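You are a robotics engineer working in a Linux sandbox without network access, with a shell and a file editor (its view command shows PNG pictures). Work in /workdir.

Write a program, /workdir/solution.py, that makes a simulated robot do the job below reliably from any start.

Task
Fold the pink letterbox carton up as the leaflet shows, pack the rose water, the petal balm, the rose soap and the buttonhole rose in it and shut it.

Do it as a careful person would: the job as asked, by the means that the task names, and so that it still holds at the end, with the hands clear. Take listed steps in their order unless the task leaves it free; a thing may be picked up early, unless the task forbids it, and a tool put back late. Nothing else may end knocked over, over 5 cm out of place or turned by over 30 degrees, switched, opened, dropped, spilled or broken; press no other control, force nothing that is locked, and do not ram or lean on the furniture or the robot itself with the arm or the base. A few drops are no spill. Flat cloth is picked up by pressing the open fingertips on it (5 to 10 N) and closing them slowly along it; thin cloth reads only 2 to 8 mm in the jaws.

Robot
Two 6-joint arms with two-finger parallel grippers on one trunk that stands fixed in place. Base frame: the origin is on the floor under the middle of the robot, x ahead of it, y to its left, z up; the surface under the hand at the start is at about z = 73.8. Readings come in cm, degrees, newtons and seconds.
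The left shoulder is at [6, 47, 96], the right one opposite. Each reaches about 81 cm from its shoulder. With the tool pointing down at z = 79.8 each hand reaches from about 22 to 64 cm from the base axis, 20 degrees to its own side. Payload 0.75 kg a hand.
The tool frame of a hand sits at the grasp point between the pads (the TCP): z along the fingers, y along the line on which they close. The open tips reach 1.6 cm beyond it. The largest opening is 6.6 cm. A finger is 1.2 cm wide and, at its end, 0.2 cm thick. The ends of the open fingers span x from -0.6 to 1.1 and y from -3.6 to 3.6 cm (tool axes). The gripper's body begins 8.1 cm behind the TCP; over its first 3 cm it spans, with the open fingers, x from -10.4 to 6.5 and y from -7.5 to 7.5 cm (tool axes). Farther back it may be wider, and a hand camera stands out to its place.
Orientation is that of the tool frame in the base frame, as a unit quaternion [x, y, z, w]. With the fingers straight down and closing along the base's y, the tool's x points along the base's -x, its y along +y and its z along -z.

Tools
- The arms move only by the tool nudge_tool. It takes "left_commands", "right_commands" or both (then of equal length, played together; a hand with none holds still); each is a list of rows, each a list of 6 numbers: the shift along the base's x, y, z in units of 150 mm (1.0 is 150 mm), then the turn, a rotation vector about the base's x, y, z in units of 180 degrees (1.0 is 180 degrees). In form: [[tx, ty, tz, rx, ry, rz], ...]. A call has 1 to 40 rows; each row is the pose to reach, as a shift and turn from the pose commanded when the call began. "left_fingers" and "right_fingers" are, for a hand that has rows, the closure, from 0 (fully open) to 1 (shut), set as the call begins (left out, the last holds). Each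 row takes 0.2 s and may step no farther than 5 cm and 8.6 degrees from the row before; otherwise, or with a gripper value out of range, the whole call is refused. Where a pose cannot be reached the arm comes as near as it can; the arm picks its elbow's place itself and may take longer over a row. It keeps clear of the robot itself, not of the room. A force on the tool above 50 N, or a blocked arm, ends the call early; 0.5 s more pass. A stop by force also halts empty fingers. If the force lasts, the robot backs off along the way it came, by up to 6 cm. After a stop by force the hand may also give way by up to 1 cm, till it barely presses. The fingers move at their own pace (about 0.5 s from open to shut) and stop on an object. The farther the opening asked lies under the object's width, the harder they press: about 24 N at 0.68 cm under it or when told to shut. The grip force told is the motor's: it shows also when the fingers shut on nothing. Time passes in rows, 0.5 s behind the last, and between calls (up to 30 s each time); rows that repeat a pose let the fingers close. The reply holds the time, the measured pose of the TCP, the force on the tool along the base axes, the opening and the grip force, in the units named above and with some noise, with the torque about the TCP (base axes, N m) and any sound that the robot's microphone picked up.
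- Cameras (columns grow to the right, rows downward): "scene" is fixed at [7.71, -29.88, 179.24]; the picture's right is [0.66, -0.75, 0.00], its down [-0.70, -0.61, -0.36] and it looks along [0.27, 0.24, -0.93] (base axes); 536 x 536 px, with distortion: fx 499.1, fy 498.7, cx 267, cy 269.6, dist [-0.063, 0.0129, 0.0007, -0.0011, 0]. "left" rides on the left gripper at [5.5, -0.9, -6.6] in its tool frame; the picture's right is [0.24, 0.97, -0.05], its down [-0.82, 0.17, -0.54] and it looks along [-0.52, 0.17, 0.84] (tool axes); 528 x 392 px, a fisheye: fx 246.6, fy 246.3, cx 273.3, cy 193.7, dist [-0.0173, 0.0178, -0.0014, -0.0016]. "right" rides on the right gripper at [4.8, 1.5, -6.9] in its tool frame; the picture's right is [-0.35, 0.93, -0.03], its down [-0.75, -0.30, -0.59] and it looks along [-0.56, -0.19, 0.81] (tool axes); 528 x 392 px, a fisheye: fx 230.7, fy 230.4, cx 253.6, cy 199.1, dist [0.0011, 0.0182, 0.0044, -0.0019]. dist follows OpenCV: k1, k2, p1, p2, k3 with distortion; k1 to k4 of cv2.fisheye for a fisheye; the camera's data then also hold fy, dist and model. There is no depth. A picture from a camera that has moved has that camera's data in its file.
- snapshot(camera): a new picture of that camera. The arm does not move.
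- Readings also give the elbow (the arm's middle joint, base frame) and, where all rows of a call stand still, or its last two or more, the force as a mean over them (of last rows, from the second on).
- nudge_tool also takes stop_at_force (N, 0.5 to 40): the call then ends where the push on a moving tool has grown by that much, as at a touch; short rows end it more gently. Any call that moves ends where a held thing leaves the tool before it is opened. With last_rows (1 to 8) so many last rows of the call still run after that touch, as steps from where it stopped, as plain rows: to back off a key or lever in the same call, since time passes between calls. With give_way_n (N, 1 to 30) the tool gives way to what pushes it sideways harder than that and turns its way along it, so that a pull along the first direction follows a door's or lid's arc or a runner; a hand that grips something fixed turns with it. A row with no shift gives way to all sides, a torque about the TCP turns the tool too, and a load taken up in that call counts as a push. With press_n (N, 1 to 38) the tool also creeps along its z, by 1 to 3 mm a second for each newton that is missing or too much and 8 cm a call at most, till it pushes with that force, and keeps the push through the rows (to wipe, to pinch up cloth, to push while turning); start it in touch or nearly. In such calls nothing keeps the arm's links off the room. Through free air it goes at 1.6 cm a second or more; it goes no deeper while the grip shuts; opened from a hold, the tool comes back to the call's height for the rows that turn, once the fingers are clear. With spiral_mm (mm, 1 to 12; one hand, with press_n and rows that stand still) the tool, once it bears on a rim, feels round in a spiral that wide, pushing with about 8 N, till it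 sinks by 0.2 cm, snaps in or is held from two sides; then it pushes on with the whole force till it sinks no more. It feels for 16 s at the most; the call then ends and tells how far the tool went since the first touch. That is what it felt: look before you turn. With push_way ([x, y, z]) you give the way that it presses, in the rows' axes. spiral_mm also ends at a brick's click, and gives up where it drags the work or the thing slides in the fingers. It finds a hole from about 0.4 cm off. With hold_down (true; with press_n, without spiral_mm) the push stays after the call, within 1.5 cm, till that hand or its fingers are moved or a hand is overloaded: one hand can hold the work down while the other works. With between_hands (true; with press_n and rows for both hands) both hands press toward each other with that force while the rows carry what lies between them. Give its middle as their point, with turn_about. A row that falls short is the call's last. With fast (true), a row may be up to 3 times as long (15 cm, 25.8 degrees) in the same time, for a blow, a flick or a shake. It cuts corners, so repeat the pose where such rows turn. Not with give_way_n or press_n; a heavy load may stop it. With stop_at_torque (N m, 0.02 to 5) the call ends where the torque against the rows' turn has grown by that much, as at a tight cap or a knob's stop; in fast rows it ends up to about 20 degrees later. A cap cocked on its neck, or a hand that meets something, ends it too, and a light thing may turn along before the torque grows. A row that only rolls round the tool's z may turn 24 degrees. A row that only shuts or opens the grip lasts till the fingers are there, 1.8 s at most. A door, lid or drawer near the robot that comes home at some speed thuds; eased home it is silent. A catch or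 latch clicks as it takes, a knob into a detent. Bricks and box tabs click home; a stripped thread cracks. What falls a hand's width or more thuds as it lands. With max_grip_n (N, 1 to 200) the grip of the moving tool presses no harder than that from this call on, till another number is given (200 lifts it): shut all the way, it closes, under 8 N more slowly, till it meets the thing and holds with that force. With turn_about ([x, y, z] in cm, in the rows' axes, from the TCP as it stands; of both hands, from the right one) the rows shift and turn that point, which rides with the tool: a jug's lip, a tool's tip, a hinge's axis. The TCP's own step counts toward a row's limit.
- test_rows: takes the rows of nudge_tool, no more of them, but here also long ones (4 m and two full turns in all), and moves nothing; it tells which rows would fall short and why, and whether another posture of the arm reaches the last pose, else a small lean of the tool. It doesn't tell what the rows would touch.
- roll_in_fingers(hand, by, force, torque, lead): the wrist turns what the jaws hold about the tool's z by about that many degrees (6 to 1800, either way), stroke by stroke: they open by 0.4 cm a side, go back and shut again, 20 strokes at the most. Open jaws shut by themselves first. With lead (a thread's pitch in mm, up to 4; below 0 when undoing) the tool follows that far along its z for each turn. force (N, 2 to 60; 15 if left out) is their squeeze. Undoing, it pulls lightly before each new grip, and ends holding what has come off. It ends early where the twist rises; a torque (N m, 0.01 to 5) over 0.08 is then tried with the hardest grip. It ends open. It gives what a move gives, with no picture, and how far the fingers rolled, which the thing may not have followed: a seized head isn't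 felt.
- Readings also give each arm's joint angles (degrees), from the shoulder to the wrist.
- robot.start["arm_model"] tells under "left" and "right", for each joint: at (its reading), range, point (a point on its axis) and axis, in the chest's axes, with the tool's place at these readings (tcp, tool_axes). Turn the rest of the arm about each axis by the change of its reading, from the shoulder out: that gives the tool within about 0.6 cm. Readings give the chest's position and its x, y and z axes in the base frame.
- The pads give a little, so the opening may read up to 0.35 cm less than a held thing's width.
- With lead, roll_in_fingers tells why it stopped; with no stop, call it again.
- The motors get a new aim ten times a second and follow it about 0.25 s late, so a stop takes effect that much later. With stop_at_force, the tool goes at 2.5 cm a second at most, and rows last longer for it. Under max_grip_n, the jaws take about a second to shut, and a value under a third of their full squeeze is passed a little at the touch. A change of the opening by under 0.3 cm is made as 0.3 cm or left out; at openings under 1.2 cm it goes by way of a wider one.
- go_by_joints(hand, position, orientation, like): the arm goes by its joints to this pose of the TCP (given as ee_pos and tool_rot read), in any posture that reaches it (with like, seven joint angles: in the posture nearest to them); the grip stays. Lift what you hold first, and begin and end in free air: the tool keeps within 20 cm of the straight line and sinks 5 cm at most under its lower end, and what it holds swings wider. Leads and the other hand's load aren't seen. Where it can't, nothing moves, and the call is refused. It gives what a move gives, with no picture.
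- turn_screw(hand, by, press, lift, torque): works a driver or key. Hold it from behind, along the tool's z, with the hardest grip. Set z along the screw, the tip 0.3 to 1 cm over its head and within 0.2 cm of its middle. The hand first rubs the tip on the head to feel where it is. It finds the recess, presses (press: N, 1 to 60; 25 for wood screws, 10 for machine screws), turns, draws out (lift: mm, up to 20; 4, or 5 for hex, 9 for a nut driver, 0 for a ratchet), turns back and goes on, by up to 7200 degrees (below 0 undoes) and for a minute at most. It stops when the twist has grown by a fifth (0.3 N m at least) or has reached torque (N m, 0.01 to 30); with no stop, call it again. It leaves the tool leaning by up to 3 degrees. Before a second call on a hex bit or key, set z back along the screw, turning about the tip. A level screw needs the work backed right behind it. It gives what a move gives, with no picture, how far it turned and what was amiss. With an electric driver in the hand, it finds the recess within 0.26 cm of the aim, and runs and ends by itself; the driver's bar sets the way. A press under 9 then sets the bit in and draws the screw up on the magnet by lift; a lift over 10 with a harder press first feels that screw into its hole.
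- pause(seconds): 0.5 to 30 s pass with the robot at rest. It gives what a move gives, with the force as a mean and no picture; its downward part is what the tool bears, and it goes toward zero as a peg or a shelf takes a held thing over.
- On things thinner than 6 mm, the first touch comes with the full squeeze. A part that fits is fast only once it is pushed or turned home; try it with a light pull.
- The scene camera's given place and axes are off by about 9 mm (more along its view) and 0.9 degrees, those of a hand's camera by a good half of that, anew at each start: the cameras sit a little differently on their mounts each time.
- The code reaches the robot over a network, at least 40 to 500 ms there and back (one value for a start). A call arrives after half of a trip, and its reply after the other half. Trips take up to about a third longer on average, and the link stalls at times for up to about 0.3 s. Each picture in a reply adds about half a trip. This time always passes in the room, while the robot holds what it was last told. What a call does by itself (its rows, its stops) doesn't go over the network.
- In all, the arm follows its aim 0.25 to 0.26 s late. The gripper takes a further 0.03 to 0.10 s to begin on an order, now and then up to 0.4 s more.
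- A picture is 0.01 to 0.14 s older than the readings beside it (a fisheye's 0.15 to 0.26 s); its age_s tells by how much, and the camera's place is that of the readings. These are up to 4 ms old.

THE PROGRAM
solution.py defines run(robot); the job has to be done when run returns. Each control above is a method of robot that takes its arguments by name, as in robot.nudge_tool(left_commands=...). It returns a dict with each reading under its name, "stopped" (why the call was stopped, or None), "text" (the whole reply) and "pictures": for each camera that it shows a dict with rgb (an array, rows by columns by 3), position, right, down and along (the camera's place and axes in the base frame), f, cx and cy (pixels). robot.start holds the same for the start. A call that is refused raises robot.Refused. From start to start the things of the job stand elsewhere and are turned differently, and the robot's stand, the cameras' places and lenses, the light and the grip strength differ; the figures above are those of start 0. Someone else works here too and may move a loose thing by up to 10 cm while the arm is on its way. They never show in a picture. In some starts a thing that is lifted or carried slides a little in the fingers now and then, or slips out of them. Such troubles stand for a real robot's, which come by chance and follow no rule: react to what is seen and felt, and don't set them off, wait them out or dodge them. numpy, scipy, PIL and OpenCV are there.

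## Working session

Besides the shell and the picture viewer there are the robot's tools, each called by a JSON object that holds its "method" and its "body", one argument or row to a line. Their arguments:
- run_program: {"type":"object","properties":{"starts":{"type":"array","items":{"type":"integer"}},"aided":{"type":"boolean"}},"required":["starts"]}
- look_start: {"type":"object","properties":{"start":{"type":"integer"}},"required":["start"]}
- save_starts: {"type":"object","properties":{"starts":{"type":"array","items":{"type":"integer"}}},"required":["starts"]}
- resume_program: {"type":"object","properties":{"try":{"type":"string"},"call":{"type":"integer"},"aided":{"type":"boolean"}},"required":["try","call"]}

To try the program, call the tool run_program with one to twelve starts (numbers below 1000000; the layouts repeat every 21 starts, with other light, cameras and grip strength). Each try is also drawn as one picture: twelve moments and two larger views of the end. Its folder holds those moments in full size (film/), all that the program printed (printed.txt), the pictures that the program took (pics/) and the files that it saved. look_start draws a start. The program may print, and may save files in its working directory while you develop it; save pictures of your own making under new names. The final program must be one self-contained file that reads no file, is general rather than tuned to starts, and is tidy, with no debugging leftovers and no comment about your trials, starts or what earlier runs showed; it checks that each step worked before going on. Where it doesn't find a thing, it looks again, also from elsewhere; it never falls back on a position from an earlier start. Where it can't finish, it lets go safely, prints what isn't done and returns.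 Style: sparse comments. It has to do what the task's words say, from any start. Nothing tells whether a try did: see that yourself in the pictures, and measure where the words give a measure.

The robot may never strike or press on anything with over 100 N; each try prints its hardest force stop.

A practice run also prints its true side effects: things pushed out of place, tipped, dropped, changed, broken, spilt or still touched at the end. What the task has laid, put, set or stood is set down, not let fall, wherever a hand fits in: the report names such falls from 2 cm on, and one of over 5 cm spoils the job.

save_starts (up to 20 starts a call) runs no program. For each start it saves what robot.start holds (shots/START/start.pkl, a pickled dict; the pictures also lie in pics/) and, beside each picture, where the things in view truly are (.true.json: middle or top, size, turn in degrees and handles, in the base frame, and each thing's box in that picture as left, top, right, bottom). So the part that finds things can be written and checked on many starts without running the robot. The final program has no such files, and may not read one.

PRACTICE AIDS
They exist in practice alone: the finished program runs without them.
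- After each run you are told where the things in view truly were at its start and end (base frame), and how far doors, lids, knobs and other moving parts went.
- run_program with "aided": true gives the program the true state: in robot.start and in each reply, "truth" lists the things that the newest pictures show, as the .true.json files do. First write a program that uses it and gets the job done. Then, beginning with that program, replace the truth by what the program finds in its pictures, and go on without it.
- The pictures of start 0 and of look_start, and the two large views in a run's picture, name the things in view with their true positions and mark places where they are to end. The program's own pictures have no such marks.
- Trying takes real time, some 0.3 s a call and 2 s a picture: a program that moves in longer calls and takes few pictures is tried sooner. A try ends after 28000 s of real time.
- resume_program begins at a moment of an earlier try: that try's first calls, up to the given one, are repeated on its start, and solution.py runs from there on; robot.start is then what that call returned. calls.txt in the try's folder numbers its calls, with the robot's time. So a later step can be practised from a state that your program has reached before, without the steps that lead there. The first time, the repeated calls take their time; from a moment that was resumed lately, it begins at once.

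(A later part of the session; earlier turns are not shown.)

View /workdir/v/a.png

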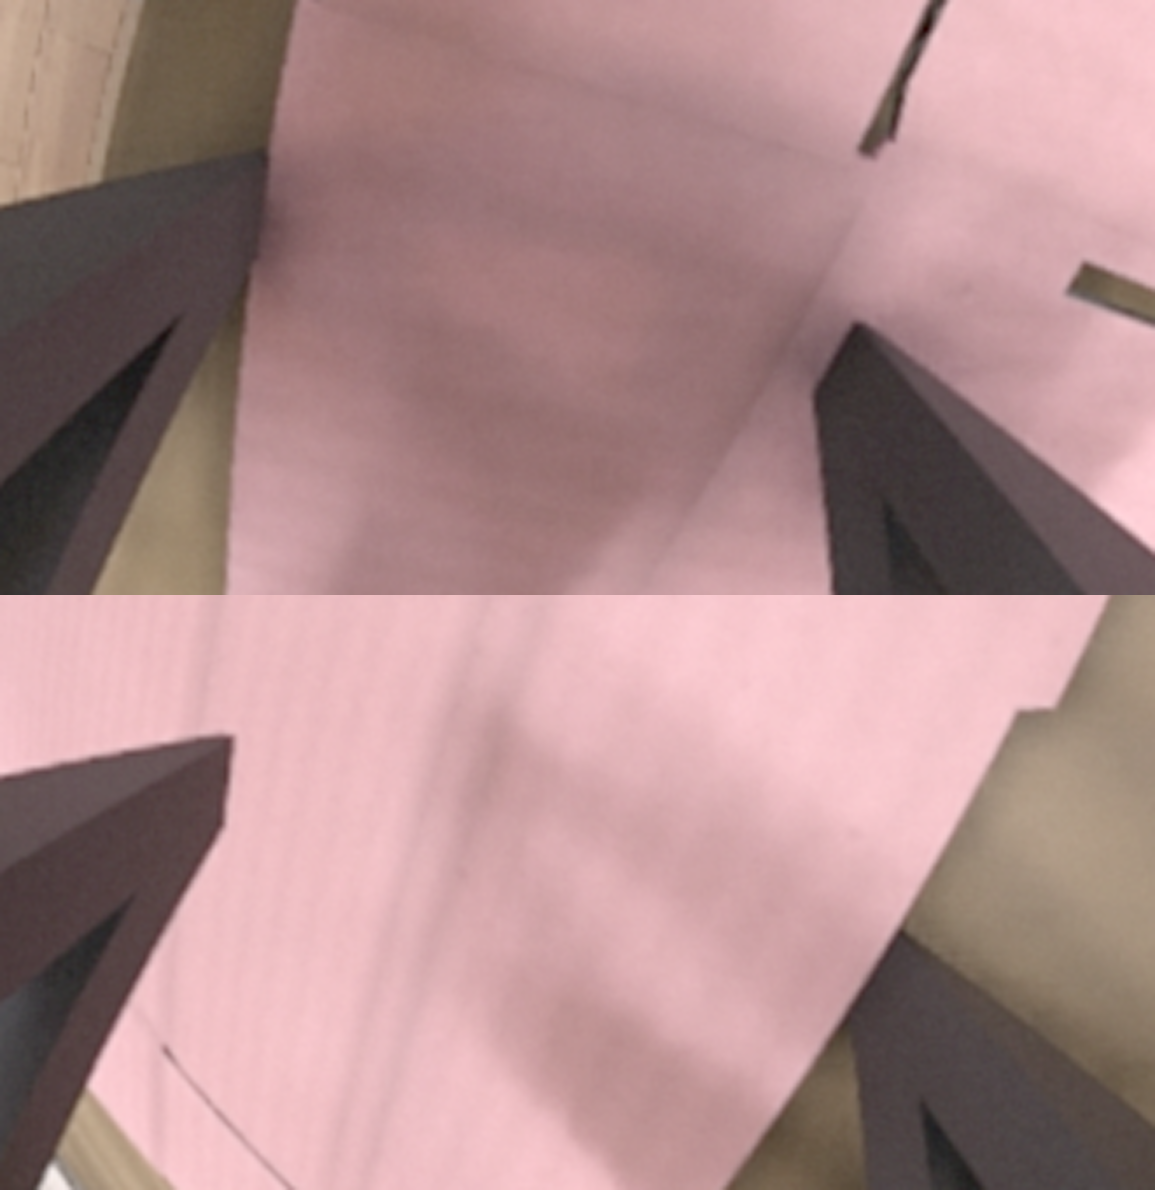

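```bash
cd /workdir; cat src/a_geometry.py src/b_carton.py
```

```text
"""Folds the letterbox carton, packs the four gifts in it and shuts it."""
import cv2
import numpy as np
from scipy.optimize import least_squares
from scipy.spatial.transform import Rotation

HANDS = ('left', 'right')
SIDE = {'left': 1, 'right': -1}
REACH = 59.2


class Failed(Exception):
    pass


# ---------------------------------------------------------------- geometry

def vec(*values):
    return np.array(values, float)


X, Y, UP = np.eye(3)


def unit(v):
    v = np.asarray(v, float)
    return v / np.linalg.norm(v)


def sin(deg):
    return np.sin(np.radians(deg))


def cos(deg):
    return np.cos(np.radians(deg))


def wrap(deg):
    return (deg + 180) % 360 - 180


def heading(v):
    return np.degrees(np.arctan2(v[1], v[0]))


def rot(axis, deg):
    x, y, z = axis
    K = np.array([[0, -z, y], [z, 0, -x], [-y, x, 0]]) / np.sqrt(x * x + y * y + z * z)
    return np.eye(3) + sin(deg) * K + (1 - cos(deg)) * K @ K


def turn(rotvec):
    return Rotation.from_rotvec(rotvec, degrees=True).as_matrix()


def turn_of(R):
    return Rotation.from_matrix(R).as_rotvec(degrees=True)


def frame(z, x):
    z = unit(z)
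    x = unit(x - z * (x @ z))
    return np.column_stack([x, np.cross(z, x), z])


def lean(way, deg):
    """Direction that points down, tipped by deg toward a level way."""
    return unit([way[0], way[1], 0]) * sin(deg) - UP * cos(deg)


def between(a, b, t):
    return a[0] + (b[0] - a[0]) * t, turn(turn_of(b[1] @ a[1].T) * t) @ a[1]


DOWN = frame(-UP, -X)


def shoulder(hand):
    return vec(6, 47 * SIDE[hand], 96)


def stretch(hand, p, R):
    return np.linalg.norm(p - 19.97 * R[:, 2] - shoulder(hand))


def joints(hand, p, R):
    w = p - 19.97 * R[:, 2] - shoulder(hand)
    a, b, d = 30.585, 30.0, np.clip(np.linalg.norm(w), 1, 60.58)
    crank = np.arctan2(5.955, 30)
    waist = heading(w)
    lift = np.degrees(np.arctan2(np.hypot(w[0], w[1]), w[2]) - np.arccos((a * a + d * d - b * b) / (2 * a * d)) - crank)
    bend = np.degrees(np.pi - np.arccos((a * a + b * b - d * d) / (2 * a * b)) + crank)
    M = (rot(UP, waist) @ rot(Y, lift + bend)).T @ R
    return vec(waist, lift, bend, heading(M[:, 2]), np.degrees(np.arccos(np.clip(M[2, 2], -1, 1))), heading([-M[2, 0], M[2, 1]]))


def arm_chain(hand, q):
    """Elbow, wrist, TCP and tool axes at the joint angles q."""
    upper = rot(UP, q[0]) @ rot(Y, q[1])
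    fore = upper @ rot(Y, q[2])
    R = fore @ rot(UP, q[3]) @ rot(Y, q[4]) @ rot(UP, q[5])
    elbow = shoulder(hand) + upper @ vec(5.955, 0, 30)
    wrist = elbow + 30 * fore[:, 2]
    return elbow, wrist, wrist + 19.97 * R[:, 2], R


# ---------------------------------------------------------------- cameras

class View:
    """A picture together with its camera."""

    def __init__(self, picture):
        self.rgb = np.asarray(picture['rgb'], np.float32)
        self.p = vec(*picture['position'])
        self.R = Rotation.from_matrix(np.column_stack([picture[k] for k in ('right', 'down', 'along')])).as_matrix()
        self.f = vec(picture['f'], picture.get('fy', picture['f']))
        self.c = vec(picture['cx'], picture['cy'])
        self.fisheye = picture.get('model') == 'fisheye'
        self.dist = np.r_[picture.get('dist', []), np.zeros(5)]

    def moved(self, shift, rotvec, about):
        other = View.__new__(View)
        other.__dict__.update(self.__dict__)
        R = turn(rotvec)
        other.p, other.R = R @ (self.p - about) + about + shift, R @ self.R
        return other

    def _lens(self, c):
        d = self.dist
        if self.fisheye:
            r = np.hypot(c[..., 0], c[..., 1]) + 1e-9
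            t = np.minimum(np.arctan2(r, c[..., 2]), 1.6)
            return c[..., :2] * (t * (1 + t ** 2 * (d[0] + t ** 2 * (d[1] + t ** 2 * (d[2] + t ** 2 * d[3])))) / r)[..., None]
        depth = np.maximum(c[..., 2], 1e-3)
        a, b = c[..., 0] / depth, c[..., 1] / depth
        r2 = np.minimum(a * a + b * b, 2.0)
        k = 1 + r2 * (d[0] + r2 * (d[1] + r2 * d[4]))
        return np.stack([a * k + 2 * d[2] * a * b + d[3] * (r2 + 2 * a * a), b * k + d[2] * (r2 + 2 * b * b) + 2 * d[3] * a * b], -1)

    def project(self, points):
        return self._lens((points - self.p) @ self.R) * self.f + self.c

    def rays(self, pixels):
        goal = (np.asarray(pixels, float) - self.c) / self.f
        m = goal.copy()
        for _ in range(8):
            r = np.linalg.norm(m, axis=-1, keepdims=True) + 1e-9
            c = np.concatenate([m * np.sin(r) / r, np.cos(r)] if self.fisheye else [m, np.ones_like(r)], -1)
            m = m + goal - self._lens(c)
        return (c / np.linalg.norm(c, axis=-1, keepdims=True)) @ self.R.T

    def on_level(self, pixels, z):
        d = self.rays(pixels)
        return self.p + d * ((z - self.p[2]) / np.minimum(d[..., 2:], -1e-3))


def sample(image, pixels, outside=0, nearest=False):
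    uv = np.asarray(pixels, np.float32)
    return cv2.remap(image, uv[..., 0], uv[..., 1], cv2.INTER_NEAREST if nearest else cv2.INTER_LINEAR, borderValue=outside)


# ---------------------------------------------------------------- the carton
# Carton frame: origin under the middle of its bottom, +Y toward the lid, Z up. '+' and '-' name the two X sides.

HALF = 0.14


def blank_panels():
    """name: (parent, point on its crease, crease axis, outline), as the blank lies flat."""
    def both(half):
        return half + [(-x, y) for x, y in half[::-1]]

    panels = {
        'bottom': (None, (0, 0), (1, 0), both([(10.15, -8.15), (10.15, 8.15)])),
        'front': ('bottom', (0, -8.15), (-1, 0), both([(10.2, -13.5), (10.2, -8.15)])),
        'top': ('front', (0, -13.5), (-1, 0), both([(9.9, -14.2), (9.9, -13.5)])),
        'inner': ('top', (0, -14.2), (-1, 0),
                  both([(3.9, -19.3), (4.1, -19.6), (7.1, -19.6), (7.3, -19.3), (9.55, -19.3), (9.9, -14.2)])),
        'back': ('bottom', (0, 8.15), (1, 0), both([(10.2, 8.15), (10.2, 13.45)])),
        'lid': ('back', (0, 13.45), (1, 0), both([(9.7, 13.45), (9.7, 28.7)])),
        'flap': ('lid', (0, 28.7), (1, 0), both([(9.2, 28.7), (8.0, 33.2)]))}
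    paired = {
        'side': ('bottom', (10.15, 0), (0, -1), [(10.15, -7.8), (15.45, -7.8), (15.45, 7.8), (10.15, 7.8)]),
        'front ear': ('side', (0, -7.8), (-1, 0), [(10.5, -7.8), (10.5, -13.8), (14.25, -13.8), (15.15, -11.85), (15.15, -7.8)]),
        'back ear': ('side', (0, 7.8), (1, 0), [(15.3, 7.8), (15.3, 11.85), (14.3, 13.8), (10.5, 13.8), (10.5, 7.8)]),
        'wing': ('lid', (9.7, 0), (0, -1), [(9.7, 13.95), (11.0, 14.6), (12.6, 16.2), (14.2, 18.9), (14.2, 26.3), (9.7, 28.0)])}
    for s, sign in ((1, '+'), (-1, '-')):
        for name, (parent, at, axis, outline) in paired.items():
            panels[name + sign] = (parent + sign * (parent == 'side'), (s * at[0], at[1]), (axis[0], s * axis[1]),
                                   [(s * x, y) for x, y in outline][::s])
    return panels


PANELS = blank_panels()
NAMES = list(PANELS)
OUTLINES = [np.array(panel[3], np.float32) for panel in PANELS.values()]


def edge_samples(step=0.5):
    """Points along the outlines and slots: panel number, place, outward normal, whether on a crease."""
    slots = [(0, np.array([(c - 1.8, -7.8), (c - 1.8, -7.35), (c + 1.8, -7.35), (c + 1.8, -7.8)])) for c in (5.6, -5.6)]
    rows = []
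    for k, (panel, loop) in enumerate(list(enumerate(OUTLINES)) + slots):
        for a, b in zip(loop, np.roll(loop, -1, 0)):
            n = max(1, int(np.linalg.norm(b - a) / step))
            out = unit([b[1] - a[1], a[0] - b[0]])
            for t in (np.arange(n) + 0.5) / n:
                p = a + (b - a) * t
                beyond = tuple(map(float, p + 0.03 * out))
                crease = k < len(OUTLINES) and any(cv2.pointPolygonTest(o, beyond, False) > 0 for o in OUTLINES)
                rows.append([panel, *p, 0, *out, 0, crease])
    rows = np.array(rows)
    return rows[:, 0].astype(int), rows[:, 1:4], rows[:, 4:7], rows[:, 7] > 0


EDGE_PANEL, EDGE_AT, EDGE_OUT, EDGE_CREASE = edge_samples()


class Carton:
    """Where the carton stands and how far each crease is folded."""

    def __init__(self, origin, yaw, angles=None):
        self.origin, self.yaw, self.R = vec(*origin), yaw, rot(UP, yaw)
        self.angles = {name: 0.0 for name in NAMES[1:]} | (angles or {})
        self.poses = {'bottom': (self.origin + HALF * UP, self.R)}
        for name in NAMES[1:]:
            parent, at, axis, _ = PANELS[name]
            (t, R), fold, o = self.poses[parent], rot((*axis, 0), self.angles[name]), vec(*at, 0)
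            self.poses[name] = (t + R @ (o - fold @ o), R @ fold)

    def folded(self, angles):
        return Carton(self.origin, self.yaw, self.angles | angles)

    def at(self, x, y, z):
        return self.origin + self.R @ vec(x, y, z)

    def way(self, x, y, z=0):
        return self.R @ vec(x, y, z)

    def local(self, points):
        return (points - self.origin) @ self.R

    def on(self, name, x, y, z=0):
        t, R = self.poses[name]
        return t + R @ vec(x, y, z)

    def edges(self):
        """Edge samples in the base frame: place, outward normal and the panel's normal."""
        t = np.array([self.poses[n][0] for n in NAMES])[EDGE_PANEL]
        R = np.array([self.poses[n][1] for n in NAMES])[EDGE_PANEL]
        return t + np.einsum('nij,nj->ni', R, EDGE_AT), np.einsum('nij,nj->ni', R, EDGE_OUT), R[:, :, 2]
```

```bash
cd /workdir; cat src/d_arms.py src/e_calibrate.py; cat dev/devtail.py dev/exp.py dev/lib.py build.sh
```

```text
# ---------------------------------------------------------------- the arms

STIFFNESS = vec(43, 265, 227, 10.4, 37, 10.4)
TIP = vec(0.27, 0, 1.6)


def tip_at(point, R, side=0.0):
    """TCP pose that puts the fingertips' middle, or a point that far to its side, on a point."""
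    return point - R @ (TIP + side * Y), R


class Arm:
    """One arm: its calibration and the state of the friction compensation. Poses are true poses of the TCP."""

    def __init__(self, hand, reply):
        self.hand = hand
        self.offsets, self.shift, self.mount = np.zeros(6), np.zeros(3), np.zeros(6)
        self.band = vec(0.16, 1.25, 0.45, 0.15, 0.25, 0.35)
        self.force = np.zeros(3)
        self.going, self.bias = np.zeros(6), np.zeros(6)
        self.read(reply)
        self.sent = (self.raw[0], DOWN if np.linalg.norm(turn_of(self.raw[1] @ DOWN.T)) < 5 else self.raw[1])
        self.aim = self.pose

    def read(self, reply):
        self.raw = vec(*reply[self.hand + '_ee_pos']), Rotation.from_quat(reply[self.hand + '_tool_rot']).as_matrix()
        self.q = joints(self.hand, *self.raw)
        self.opening = reply[self.hand + '_opening']

    @property
    def pose(self):
        _, _, p, R = arm_chain(self.hand, self.q + self.offsets)
        return p + self.shift, R

    def joints_for(self, pose):
        return joints(self.hand, pose[0] - self.shift, pose[1]) - self.offsets

    def give(self, q, force):
        """How far the joints yield when the fingertips push with a force."""
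        at = arm_chain(self.hand, q)[2]
        levers = np.array([arm_chain(self.hand, q + 0.1 * e)[2] - at for e in np.eye(6)]) / np.radians(0.1) / 100
        return np.degrees(levers @ force / STIFFNESS)

    def commands(self, poses, force):
        """Poses to send so that the soft, sticky joints follow the given ones and end pushing with the force."""
        out, q0 = [], self.joints_for(self.aim)
        for k, pose in enumerate(poses):
            q = self.joints_for(pose)
            self.going = np.clip(self.going + wrap(q - q0) / 0.12, -1, 1)
            push = self.force + (force - self.force) * min(1, (k + 1) / min(3, len(poses)))
            lead = self.band * self.going + self.bias + (self.give(q, push) if push.any() else 0)
            out.append(arm_chain(self.hand, q + lead)[2:])
            q0 = q
        self.aim, self.force = poses[-1], force
        return out

    def tip(self, side=0.0):
        p, R = self.pose
        return p + R @ (TIP + side * Y)

    def true_view(self, view):
        """The hand camera's picture with its calibrated place."""
        (p0, R0), (p, R) = self.raw, self.pose
        return view.moved(p + R @ self.mount[:3] - p0, turn_of(R @ turn(self.mount[3:]) @ R0.T), p0)


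class Rig:
    """Moves the arms and takes pictures."""

    def __init__(self, robot):
        self.robot = robot
        self.arms = {hand: Arm(hand, robot.start) for hand in HANDS}
        self.heard = ''

    def call(self, name, **arguments):
        reply = getattr(self.robot, name)(**arguments)
        if 'left_ee_pos' in reply:
            for arm in self.arms.values():
                arm.read(reply)
        return reply

    def picture(self, camera):
        return View(self.call('snapshot', camera=camera)['pictures'][camera])

    def move(self, paths, step=2.5, rest=0, fingers=None, forces=None, **options):
        """Take each hand along its pose or list of poses, together; tells why it was stopped, if it was."""
        paths = {hand: path if isinstance(path, list) else [path] for hand, path in paths.items()}
        rows = {hand: [self.arms[hand].aim] for hand in paths}
        for k in range(max(map(len, paths.values()))):
            legs = {hand: (rows[hand][-1], path[min(k, len(path) - 1)]) for hand, path in paths.items()}
            n = max(1, *(int(np.ceil(max(np.linalg.norm(b[0] - a[0]) / step, np.linalg.norm(turn_of(b[1] @ a[1].T)) / 6)))
                         for a, b in legs.values()))
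            for hand, (a, b) in legs.items():
                rows[hand] += [between(a, b, (i + 1) / n) for i in range(n)]
        wanted = {hand: self.arms[hand].commands(r[1:] + r[-1:] * rest, (forces or {}).get(hand, np.zeros(3)))
                  for hand, r in rows.items()}
        for hand, closure in (fingers or {}).items():
            options[hand + '_fingers'] = float(closure)
        return self.send(wanted, **options)

    def send(self, wanted, **options):
        rows = {hand: [self.arms[hand].sent] for hand in wanted}
        for poses in zip(*wanted.values()):
            legs = {hand: (rows[hand][-1], within_reach(hand, pose)) for hand, pose in zip(wanted, poses)}
            n = max(1, *(int(np.ceil(max(np.linalg.norm(b[0] - a[0]) / 4.8, np.linalg.norm(turn_of(b[1] @ a[1].T)) / 8.2)))
                         for a, b in legs.values()))
            for hand, (a, b) in legs.items():
                rows[hand] += [between(a, b, (i + 1) / n) for i in range(n)]
        done, total = 0, len(rows[hand]) - 1
        while done < total:
            n = min(40, total - done)
            while any(np.linalg.norm(turn_of(R @ r[done][1].T)) > 100 for r in rows.values() for _, R in r[done:done + n + 1]):
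                n -= 1
            for hand, r in rows.items():
                p0, R0 = r[done]
                options[hand + '_commands'] = [np.r_[(p - p0) / 15, turn_of(R @ R0.T) / 180].tolist() for p, R in r[done + 1:done + n + 1]]
                self.arms[hand].sent = r[done + n]
            reply = self.call('nudge_tool', **options)
            done += n
            if reply['stopped']:
                for hand in rows:
                    arm = self.arms[hand]
                    arm.sent, arm.aim, arm.bias, arm.going = arm.raw, arm.pose, np.zeros(6), np.zeros(6)
                return reply['stopped']
        return None

    def settle(self, *hands, within=0.2, tries=3, most=3.0):
        """Correct the commands until the hands stand where they were aimed; tells whether they do."""
        for attempt in range(tries + 1):
            off = [self.arms[h] for h in hands if np.linalg.norm(self.arms[h].pose[0] - self.arms[h].aim[0]) > within]
            if not off or attempt == tries:
                return not off
            for arm in off:
                error = wrap(arm.joints_for((arm.aim[0], arm.pose[1]) if attempt else arm.aim) - arm.q)
                arm.going = np.where(abs(error) > 0.1, np.sign(error), arm.going)
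                arm.bias = np.clip(arm.bias + 0.9 * error, -most, most)
            self.move({arm.hand: arm.aim for arm in off})


def within_reach(hand, pose):
    p, R = pose
    wrist = p - 19.97 * R[:, 2] - shoulder(hand)
    return p - wrist * max(0.0, 1 - REACH / np.linalg.norm(wrist)), R


# ---------------------------------------------------------------- calibration

def hand_axes(hand, p, z, roll=0):
    """Tool axes with the fingers along z; at roll 0 the hand camera is on the shoulder's side."""
    return frame(z, rot(UP, roll) @ ((shoulder(hand) - p) * [1, 1, 0]))


def parked(hand):
    return vec(30, 45 * SIDE[hand], 106), DOWN


def survey_poses(hand, carton):
    middle = carton.at(0, 6, 0)
    for ahead, aside, height, out, across, roll in (
            (-2, 10, 22, 10, 0, 0), (-8, 10, 13, -10, 20, 60), (2, 8, 12, 15, 25, 110), (-6, -4, 12, 38, 5, 70),
            (4, 0, 13, 40, -15, 10), (-8, -2, 11, 30, -25, -50), (0, 6, 12, 25, -20, -110), (2, 16, 13, -5, -15, -70),
            (-8, 6, 10, 20, 15, -40), (-4, 12, 9, 5, -25, 30)):
        p = middle + vec(ahead, aside * SIDE[hand], height)
        p[0] = max(p[0], 32)
        way = unit((p - shoulder(hand)) * [1, 1, 0])
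        R = hand_axes(hand, p, rot(way, across * SIDE[hand]) @ lean(way, out), roll * SIDE[hand])
        yield p - way * max(0, stretch(hand, p, R) - 57), R


def solve_calibration(rig, blank, sights):
    """Fit both arms' offsets, their cameras' mounts and the blank's place to the camera poses seen against the blank."""
    def apply(x):
        for k, arm in enumerate(rig.arms.values()):
            arm.offsets, arm.shift, arm.mount = np.split(x[4 + 15 * k:19 + 15 * k], [6, 9])
        return Carton(blank.origin + x[:3], blank.yaw + x[3])

    def misses(x):
        carton, rows = apply(x), []
        for hand, q, tool_p, tool_R, weight in sights:
            arm = rig.arms[hand]
            _, _, p, R = arm_chain(hand, q + arm.offsets)
            shift = p + arm.shift + R @ arm.mount[:3] - carton.at(*tool_p)
            rows.append(weight @ np.r_[shift, turn_of(R @ turn(arm.mount[3:]) @ (carton.R @ tool_R).T)])
        return np.r_[np.concatenate(rows), x / spread]

    spread = np.r_[[5] * 4, ([0.5, 0.5, 0.5, 3, 3, 3] + [0.4] * 3 + [0.7] * 3 + [0.5] * 3) * 2]
    fit = least_squares(misses, np.zeros(34), loss='soft_l1')
    print(fit.x[:4], fit.x[4:19], fit.x[19:], np.linalg.norm(fit.fun[:-34].reshape(-1, 6), axis=1).round(1), sep='\n')  # dev
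    return apply(fit.x)


def calibrate(rig):
    """Find the blank and calibrate the arms and all three cameras against it."""
    rig.move({hand: [(arm.aim[0] * [1, 1, 0] + 104 * UP, DOWN), parked(hand)] for hand, arm in rig.arms.items()}, step=4)
    scene = rig.picture('scene')
    score, blank = find_blank(scene, 74.2)
    if score < 0.25:
        raise Failed('the flat carton is not to be seen')
    x, _, _ = fit_camera(scene, blank, blank.origin, spans=(8, 8, 5, 3, 3))
    scene = scene.moved(x[:3], x[3:], blank.origin)
    sights, carton = [], blank
    for hand, arm in rig.arms.items():
        lags = []
        for k, pose in enumerate(survey_poses(hand, blank)):
            rig.move({hand: pose}, step=4, rest=1)
            lags.append(arm.raw[0] - arm_chain(hand, arm.joints_for(pose))[2])
            view = rig.picture(hand)
            guess = arm.true_view(view)
            R = guess.R @ view.R.T
            start = np.r_[guess.p - R @ (view.p - arm.raw[0]) - arm.raw[0], turn_of(R)]
            x, information, support = fit_camera(view, carton, arm.raw[0], start)
            for nudge in np.r_[np.eye(6)[:2], -np.eye(6)[:2]] * 2.5:
                if support < 0.7:
                    x, information, support = max((x, information, support), fit_camera(view, carton, arm.raw[0], start + nudge),
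                                                  key=lambda fit: fit[2])
            DEV.setdefault('cal', []).append((hand, view, arm.raw, arm.sent, arm.going.copy(), x, support, arm.opening))  # dev
            if support > 0.6:
                weight = np.linalg.cholesky(np.linalg.inv(np.linalg.inv(information) + np.diag(np.repeat([0.06, 0.15], 3) ** 2))).T
                sights.append((hand, arm.q, carton.local(arm.raw[0] + x[:3]), carton.R.T @ turn(x[3:]) @ arm.raw[1], weight))
            if sights and k in (0, 2, 5, 9):
                carton = solve_calibration(rig, blank, sights)
        arm.sent = arm.sent[0] + np.mean(lags, 0), arm.sent[1]
        rig.move({hand: parked(hand)}, step=4)
    rig.scene = scene.moved(carton.origin - blank.origin, UP * (carton.yaw - blank.yaw), blank.origin)
    return carton


import pickle, os, time, glob
np.set_printoptions(precision=2, suppress=True, linewidth=170)
DEV = {'n': 0, 'T': {}}
_call = Rig.call
def _note(r):
    for t in r.get('truth', []) or []:
        DEV['T'][t['name'].replace('pink letterbox carton', '').strip() or 'carton'] = dict(t, n=DEV['n'])
def _devcall(self, name, **kw):
    r = _call(self, name, **kw)
    DEV['n'] += 1; _note(r)
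    if 'left_ee_pos' in r: DEV['last'] = {k: v for k, v in r.items() if k not in ('truth', 'pictures')}
    extra = {k: r[k] for k in r if not k.endswith(('ee_pos','tool_rot','ft_force','moment','opening','finger_force','joint angles','elbow',"tool's z of",'chest position','chest axes')) and 'mean' not in k and k not in ('stopped', 'text', 'time_s', 'truth', 'pictures', 'taken')}
    extra.update({k: r[k] for k in r if 'short' in k})
    if extra: print('  !!', DEV['n'], extra)
    if r['stopped']: print('  STOP', DEV['n'], r['stopped'])
    return r
Rig.call = _devcall
TN = {'front wall': 'front', 'wall top': 'top', 'inner wall': 'inner', 'back wall': 'back', 'lid': 'lid', 'lid flap': 'flap'}
for _w, _s in (('right', '+'), ('left', '-')):
    TN.update({_w + ' side': 'side' + _s, _w + ' front ear': 'front ear' + _s, _w + ' back ear': 'back ear' + _s, _w + ' lid wing': 'wing' + _s})
def true_angles():
    return {TN[k]: t['now'] for k, t in DEV['T'].items() if k in TN}
def tr(*names):
    T = DEV['T']
    if 'carton' not in T: return ''
    c = T['carton']
    return f"[{DEV['n']}] c{c['centre']} y{c['yaw']:.0f} t{c['tilt']} " + ' '.join(f"{TN[k]}={t['now']:.0f}{'' if t['n'] == DEV['n'] else '?'}" for k, t in sorted(T.items()) if k in TN and ((not names and abs(t['now']) > 1.5) or TN[k] in names))
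def checkpoint(name, *state):
    rig = state[0]; robot, rig.robot = rig.robot, None
    def pack(o):
        if isinstance(o, dict): return {k: pack(v) for k, v in o.items()}
        if isinstance(o, (list, tuple)): return type(o)(pack(v) for v in o)
        if type(o).__name__ in globals() and hasattr(o, '__dict__'): return {'__cls': type(o).__name__, **pack(o.__dict__)}
        return o
    pickle.dump(pack((DEV, state)), open(f'ck_{name}.pkl', 'wb')); rig.robot = robot
    DEV.pop('cal', None)
    print('CHECKPOINT', name, 'call', DEV['n'])
def unpack(o):
    if isinstance(o, dict):
        d = {k: unpack(v) for k, v in o.items() if k != '__cls'}
        if '__cls' not in o: return d
        c = globals()[o['__cls']]; x = c.__new__(c); x.__dict__.update(d); return x
    if isinstance(o, (list, tuple)): return type(o)(unpack(v) for v in o)
    return o
def restore(robot, run, name):
    d, state = unpack(pickle.load(open(glob.glob(f'/workdir/runs/{run:03d}_*/ck_{name}.pkl')[0], 'rb')))
    DEV.update(d); state[0].robot = robot
    if robot is not None: DEV.pop('cal', None); _note(robot.start)
    return state
def st(rig, c, h, *names):
    a = rig.arms[h]
    print(f"{h[0]} tip{c.local(a.tip()).round(1)} e{((a.pose[0] - a.aim[0]) @ c.R).round(1)} F{(vec(*DEV['last'][h + '_ft_force']) @ c.R).round(0)} o{a.opening}", tr(*names))
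def true_carton(c0=None):
    """Truth, moved into the calibrated frame."""
    T = DEV['T']; t = T['carton']
    def pose():
        yaw = t['yaw']; ang = true_angles(); m = Carton((*t['centre'][:2], 0), yaw, ang)
        A, B = [m.origin[:2]], [t['centre'][:2]]
        piv = {'front': (0, -8.15), 'back': (0, 8.15), 'side+': (10.15, 0), 'side-': (-10.15, 0), 'lid': (0, 13.45), 'flap': (0, 28.7), 'top': (0, -13.5), 'inner': (0, -14.2)}
        for k, v in T.items():
            if TN.get(k) in piv and v['n'] == t['n'] and (TN[k] in ('front', 'back', 'side+', 'side-') or abs(v['pivot'][2] - t['centre'][2]) < 0.5):
                A.append(m.on(TN[k], *piv[TN[k]])[:2]); B.append(v['pivot'][:2])
        A, B = np.array(A), np.array(B); a, b = A - A.mean(0), B - B.mean(0)
        d = np.clip(np.degrees((a[:, 0] * b[:, 1] - a[:, 1] * b[:, 0]).sum() / ((a * a).sum() + 30)), -.5, .5)
        return np.r_[B.mean(0) + rot(UP, d)[:2, :2] @ a[0], 0], yaw + d
    o, yaw = pose()
    if 'ref' not in DEV: DEV['ref'] = (c0.origin - o, wrap(c0.yaw - yaw))
    return Carton(o + DEV['ref'][0], yaw + DEV['ref'][1], true_angles())
def run(robot):
    rig,c=restore(robot,7,'cal'); true_carton(c)
    L,Rr='left','right'; A=rig.arms[L]
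    p=c.at(0,8,0.5); R=hand_axes(Rr,p,lean(p-shoulder(Rr),25))
    p2=c.at(0,-20.8,0); R2=frame(lean(c.way(0,1),35),c.way(1,0))
    s=3.3*np.sign(R2[:,1]@c.way(0,-1))
    T=lambda p:tip_at(p,R2,s)
    def show(): print('   ',c.local(A.tip(s)).round(1),end=' '); st(rig,c,L)
    rig.move({Rr:[tip_at(p+12*UP,R),tip_at(p+3*UP,R)],L:[T(p2+12*UP),T(p2+3*UP)]},fingers={L:0,Rr:1})
    rig.move({Rr:tip_at(p+1*UP,R),L:T(p2+1*UP)},step=0.5)
    rig.settle(L,Rr)
    rig.move({Rr:tip_at(p,R),L:T(p2)},step=0.3,forces={Rr:-20*UP,L:-2*UP})
    st(rig,c,Rr); show()
    checkpoint('down',rig,c)
    f=c.way(0,6)
    rig.move({L:T(c.at(0,-19.3,0)),Rr:tip_at(p,R)},step=0.3,forces={L:-2*UP+f,Rr:-20*UP})
    show(); rig.picture('left')
    for a,r in ((3,11.1),(6,11.1),(10,11.1),(15,11.1),(20,11.1),(30,11.1),(40,11.1)):
        c=true_carton()
        rig.move({L:T(c.at(0,-8.15-r*cos(a),r*sin(a)))},step=0.4,forces={L:f})
        show()
    rig.picture('left')
    rig.move({L:T(c.at(0,-22,8))},step=1)
    show()
    for k in range(1):
        rig.call('pause',seconds=5); print(tr())
    rig.picture('scene'); print(tr())
import glob as _g
for _f in sorted(_g.glob('/workdir/src/*.py')): exec(compile(open(_f).read(),_f,'exec'))
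from util import loadpic,truths,start,save,grid,lastrun,pickle,json,glob,os
def overlay(view,carton,scale=1,col=(0,255,0)):
    im=cv2.resize(view.rgb.astype(np.uint8),None,fx=scale,fy=scale,interpolation=cv2.INTER_CUBIC)
    for p in (view.project(carton.edges()[0])+0.5)*scale-0.5:
        if abs(p).max()<5000: cv2.circle(im,(int(round(p[0])),int(round(p[1]))),0 if scale==1 else 1,col,-1)
    return im
exec(open('/workdir/dev/devtail.py').read())
#!/bin/bash
cd /workdir; cat src/*.py dev/devtail.py dev/exp.py > solution.py; python3 -m py_compile solution.py
```

View /workdir/start0/pics/000_scene.png

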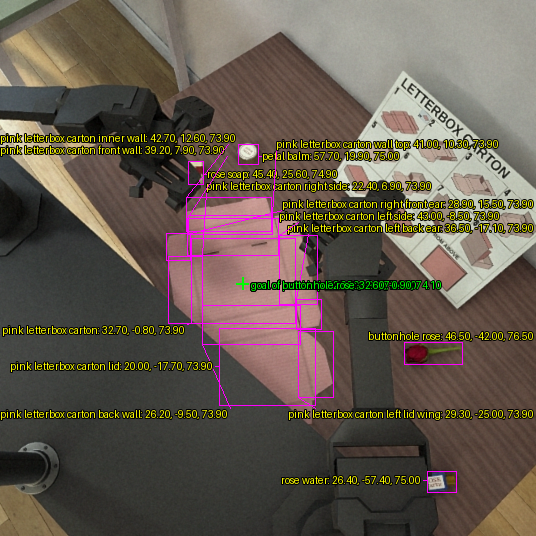

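```bash
cd /workdir; python3 -c "
import json
t=json.load(open('shots/14/pics/000_scene.true.json'))
for x in (t if isinstance(t,list) else t.get('things',t)): print(x)
" ; ls runs; tail -30 runs/012_start14/printed.txt; ls runs/012_start14 runs/012_start14/pics
```

```text
{'name': 'pink letterbox carton', 'centre': [42.5, 0.4, 74.3], 'size': [20.3, 16.3, 0.3], 'yaw': -178.0, 'tilt': 0, 'foot_top_z': [74.2, 74.5], 'box': [208, 240, 288, 331]}
{'name': 'rose water', 'centre': [43.6, 39.8, 75.5], 'size': [7.7, 3.4, 2.7], 'yaw': 146.0, 'tilt': 0, 'foot_top_z': [74.2, 76.9], 'box': [79, 290, 104, 323]}
{'name': 'pink letterbox carton inside', 'top': [42.5, 0.3, 74.5], 'size': [17.6, 12.6], 'yaw': -178.0}
{'name': 'petal balm', 'centre': [62.7, 25.8, 75.4], 'size': [5.1, 5.1, 2.4], 'yaw': -16.0, 'tilt': 0, 'foot_top_z': [74.2, 76.6], 'box': [126, 214, 148, 236]}
{'name': 'rose soap', 'centre': [39.6, -45.1, 75.3], 'size': [6.0, 3.9, 2.1], 'yaw': 66.0, 'tilt': 0, 'foot_top_z': [74.2, 76.3], 'box': [414, 253, 440, 273]}
{'name': 'buttonhole rose', 'centre': [39.2, -37.1, 76.2], 'size': [4.0, 11.8, 4.5], 'yaw': 78.0, 'tilt': 105, 'foot_top_z': [73.4, 78.9], 'box': [386, 246, 408, 278]}
{'name': 'pink letterbox carton right front ear', 'centre': [29.3, 10.7, 74.3], 'handles': [[29.6, 13.0, 74.3]], 'moves': 'turns', 'axis': [1.0, 0.04, 0.0], 'pivot': [29.3, 7.8, 74.3], 'now': -0.0, 'shut_open': [90.0, 0.0], 'box': [200, 332, 228, 355]}
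{'name': 'pink letterbox carton front wall', 'centre': [42.1, 11.2, 74.3], 'moves': 'turns', 'axis': [1.0, 0.04, 0.0], 'pivot': [42.2, 8.6, 74.3], 'now': -0.0, 'shut_open': [90.0, 0.0], 'box': [193, 252, 223, 336]}
{'name': 'pink letterbox carton wall top', 'centre': [42.0, 14.2, 74.3], 'moves': 'turns', 'axis': [1.0, 0.04, 0.0], 'pivot': [42.0, 13.9, 74.3], 'now': -0.0, 'shut_open': [90.0, 0.0]}
{'name': 'pink letterbox carton right side', 'centre': [29.7, 0.0, 74.3], 'moves': 'turns', 'axis': [-0.04, 1.0, 0.0], 'pivot': [32.3, 0.1, 74.3], 'now': 0.0, 'shut_open': [90.0, 0.0], 'box': [224, 317, 291, 352]}
{'name': 'pink letterbox carton inner wall', 'centre': [41.9, 17.2, 74.3], 'handles': [[41.8, 19.0, 74.3]], 'moves': 'turns', 'axis': [1.0, 0.04, 0.0], 'pivot': [42.0, 14.6, 74.3], 'now': -0.0, 'shut_open': [90.0, 0.0], 'box': [166, 262, 199, 338]}
{'name': 'pink letterbox carton right back ear', 'centre': [30.1, -10.8, 74.3], 'handles': [[30.6, -13.0, 74.3]], 'moves': 'turns', 'axis': [-1.0, -0.04, 0.0], 'pivot': [29.9, -7.8, 74.3], 'now': 0.0, 'shut_open': [90.0, 0.0], 'box': [287, 313, 314, 337]}
{'name': 'pink letterbox carton right lid wing', 'centre': [31.5, -21.4, 74.3], 'handles': [[29.9, -22.7, 74.3]], 'moves': 'turns', 'axis': [-0.04, 1.0, 0.0], 'pivot': [33.5, -21.0, 74.3], 'now': 0.0, 'shut_open': [90.0, 0.0], 'box': [319, 308, 364, 324]}
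{'name': 'pink letterbox carton back wall', 'centre': [42.9, -10.4, 74.3], 'moves': 'turns', 'axis': [-1.0, -0.04, 0.0], 'pivot': [42.8, -7.7, 74.3], 'now': -0.0, 'shut_open': [90.0, 0.0], 'box': [270, 236, 304, 317]}
{'name': 'pink letterbox carton lid', 'centre': [43.2, -20.7, 74.3], 'moves': 'turns', 'axis': [-1.0, -0.04, 0.0], 'pivot': [42.9, -13.0, 74.3], 'now': 0.0, 'shut_open': [90.0, 0.0], 'box': [291, 231, 357, 298]}
{'name': 'pink letterbox carton left front ear', 'centre': [54.9, 11.6, 74.3], 'handles': [[53.7, 13.9, 74.3]], 'moves': 'turns', 'axis': [1.0, 0.04, 0.0], 'pivot': [55.1, 8.7, 74.3], 'now': -0.0, 'shut_open': [90.0, 0.0], 'box': [195, 234, 209, 254]}
003_start14
004_start14
005_start14
006_start14
006_start16
006_start4
007_start14
008_start14
009_start14
010_start14
011_start14
012_start14
r tip[0.4 8.5 0.6] e[0.4 0.5 0.1] F[-6. -4. 21.] o0.0 [49] c[42.4, 0.4, 74.3] y-178 t0 
    [  0.1 -21.3  -0.1] l tip[  0.1 -18.5   1.7] e[ 0.1 -0.4 -0.1] F[ 6. -3.  7.] o6.6 [49] c[42.4, 0.4, 74.3] y-178 t0 
CHECKPOINT down call 49
    [  0.6 -18.9  -0.1] l tip[  0.6 -16.2   1.8] e[ 0.6  0.4 -0.1] F[  6. -19.   6.] o6.6 [50] c[42.6, 0.2, 74.3] y-178 t0 
    [  0.5 -18.8   0.3] l tip[  0.4 -16.1   2.2] e[ 0.4  0.4 -0.3] F[  1. -19.  -6.] o6.6 [52] c[42.9, -0.1, 74.3] y-179 t0 
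    [  0.6 -18.    1.3] l tip[  0.6 -15.3   3.3] e[0.6 1.2 0.2] F[ 0. -1. -6.] o6.6 [53] c[43.1, -0.3, 74.4] y-179 t0 
    [  1.2 -16.5   2.5] l tip[  1.1 -13.9   4.4] e[1.1 2.5 0.6] F[ 1.  0. -5.] o6.6 [54] c[43.1, -0.3, 74.4] y-179 t0 
    [  1.1 -16.3   3.4] l tip[  1.1 -13.7   5.4] e[1.1 2.5 0.6] F[ 0. -1. -6.] o6.6 [55] c[43.1, -0.3, 74.4] y-179 t0 
    [  1.1 -16.    4.4] l tip[  1.  -13.4   6.4] e[1.  2.5 0.6] F[-0. -0. -5.] o6.6 [56] c[43.1, -0.3, 74.4] y-179 t0 
    [  1.1 -15.1   6.2] l tip[  1.1 -12.4   8.2] e[1.1 2.6 0.7] F[-0. -1. -5.] o6.6 [57] c[43.1, -0.2, 74.4] y-179 t0 
    [  1.2 -13.8   7.7] l tip[  1.1 -11.2   9.7] e[1.1 2.7 0.7] F[ 0. -0. -6.] o6.6 [58] c[43.1, -0.2, 74.4] y-179 t0 
    [ -0.4 -21.7   8.3] l tip[ -0.5 -19.   10.2] e[-0.4  0.3  0.3] F[-9.  4. -4.] o6.6 [60] c[43.1, -0.2, 74.4] y-179 t0 
[61] c[43.1, -0.2, 74.4] y-179 t0 
[62] c[43.1, -0.2, 74.4] y-179 t0 
runs/012_start14:
calls.txt
ck_down.pkl
film
film.png
pics
printed.txt
solution.py

runs/012_start14/pics:
058_scene.json
058_scene.png
066_left.json
066_left.png
075_left.json
075_left.png
080_scene.json
080_scene.png
```

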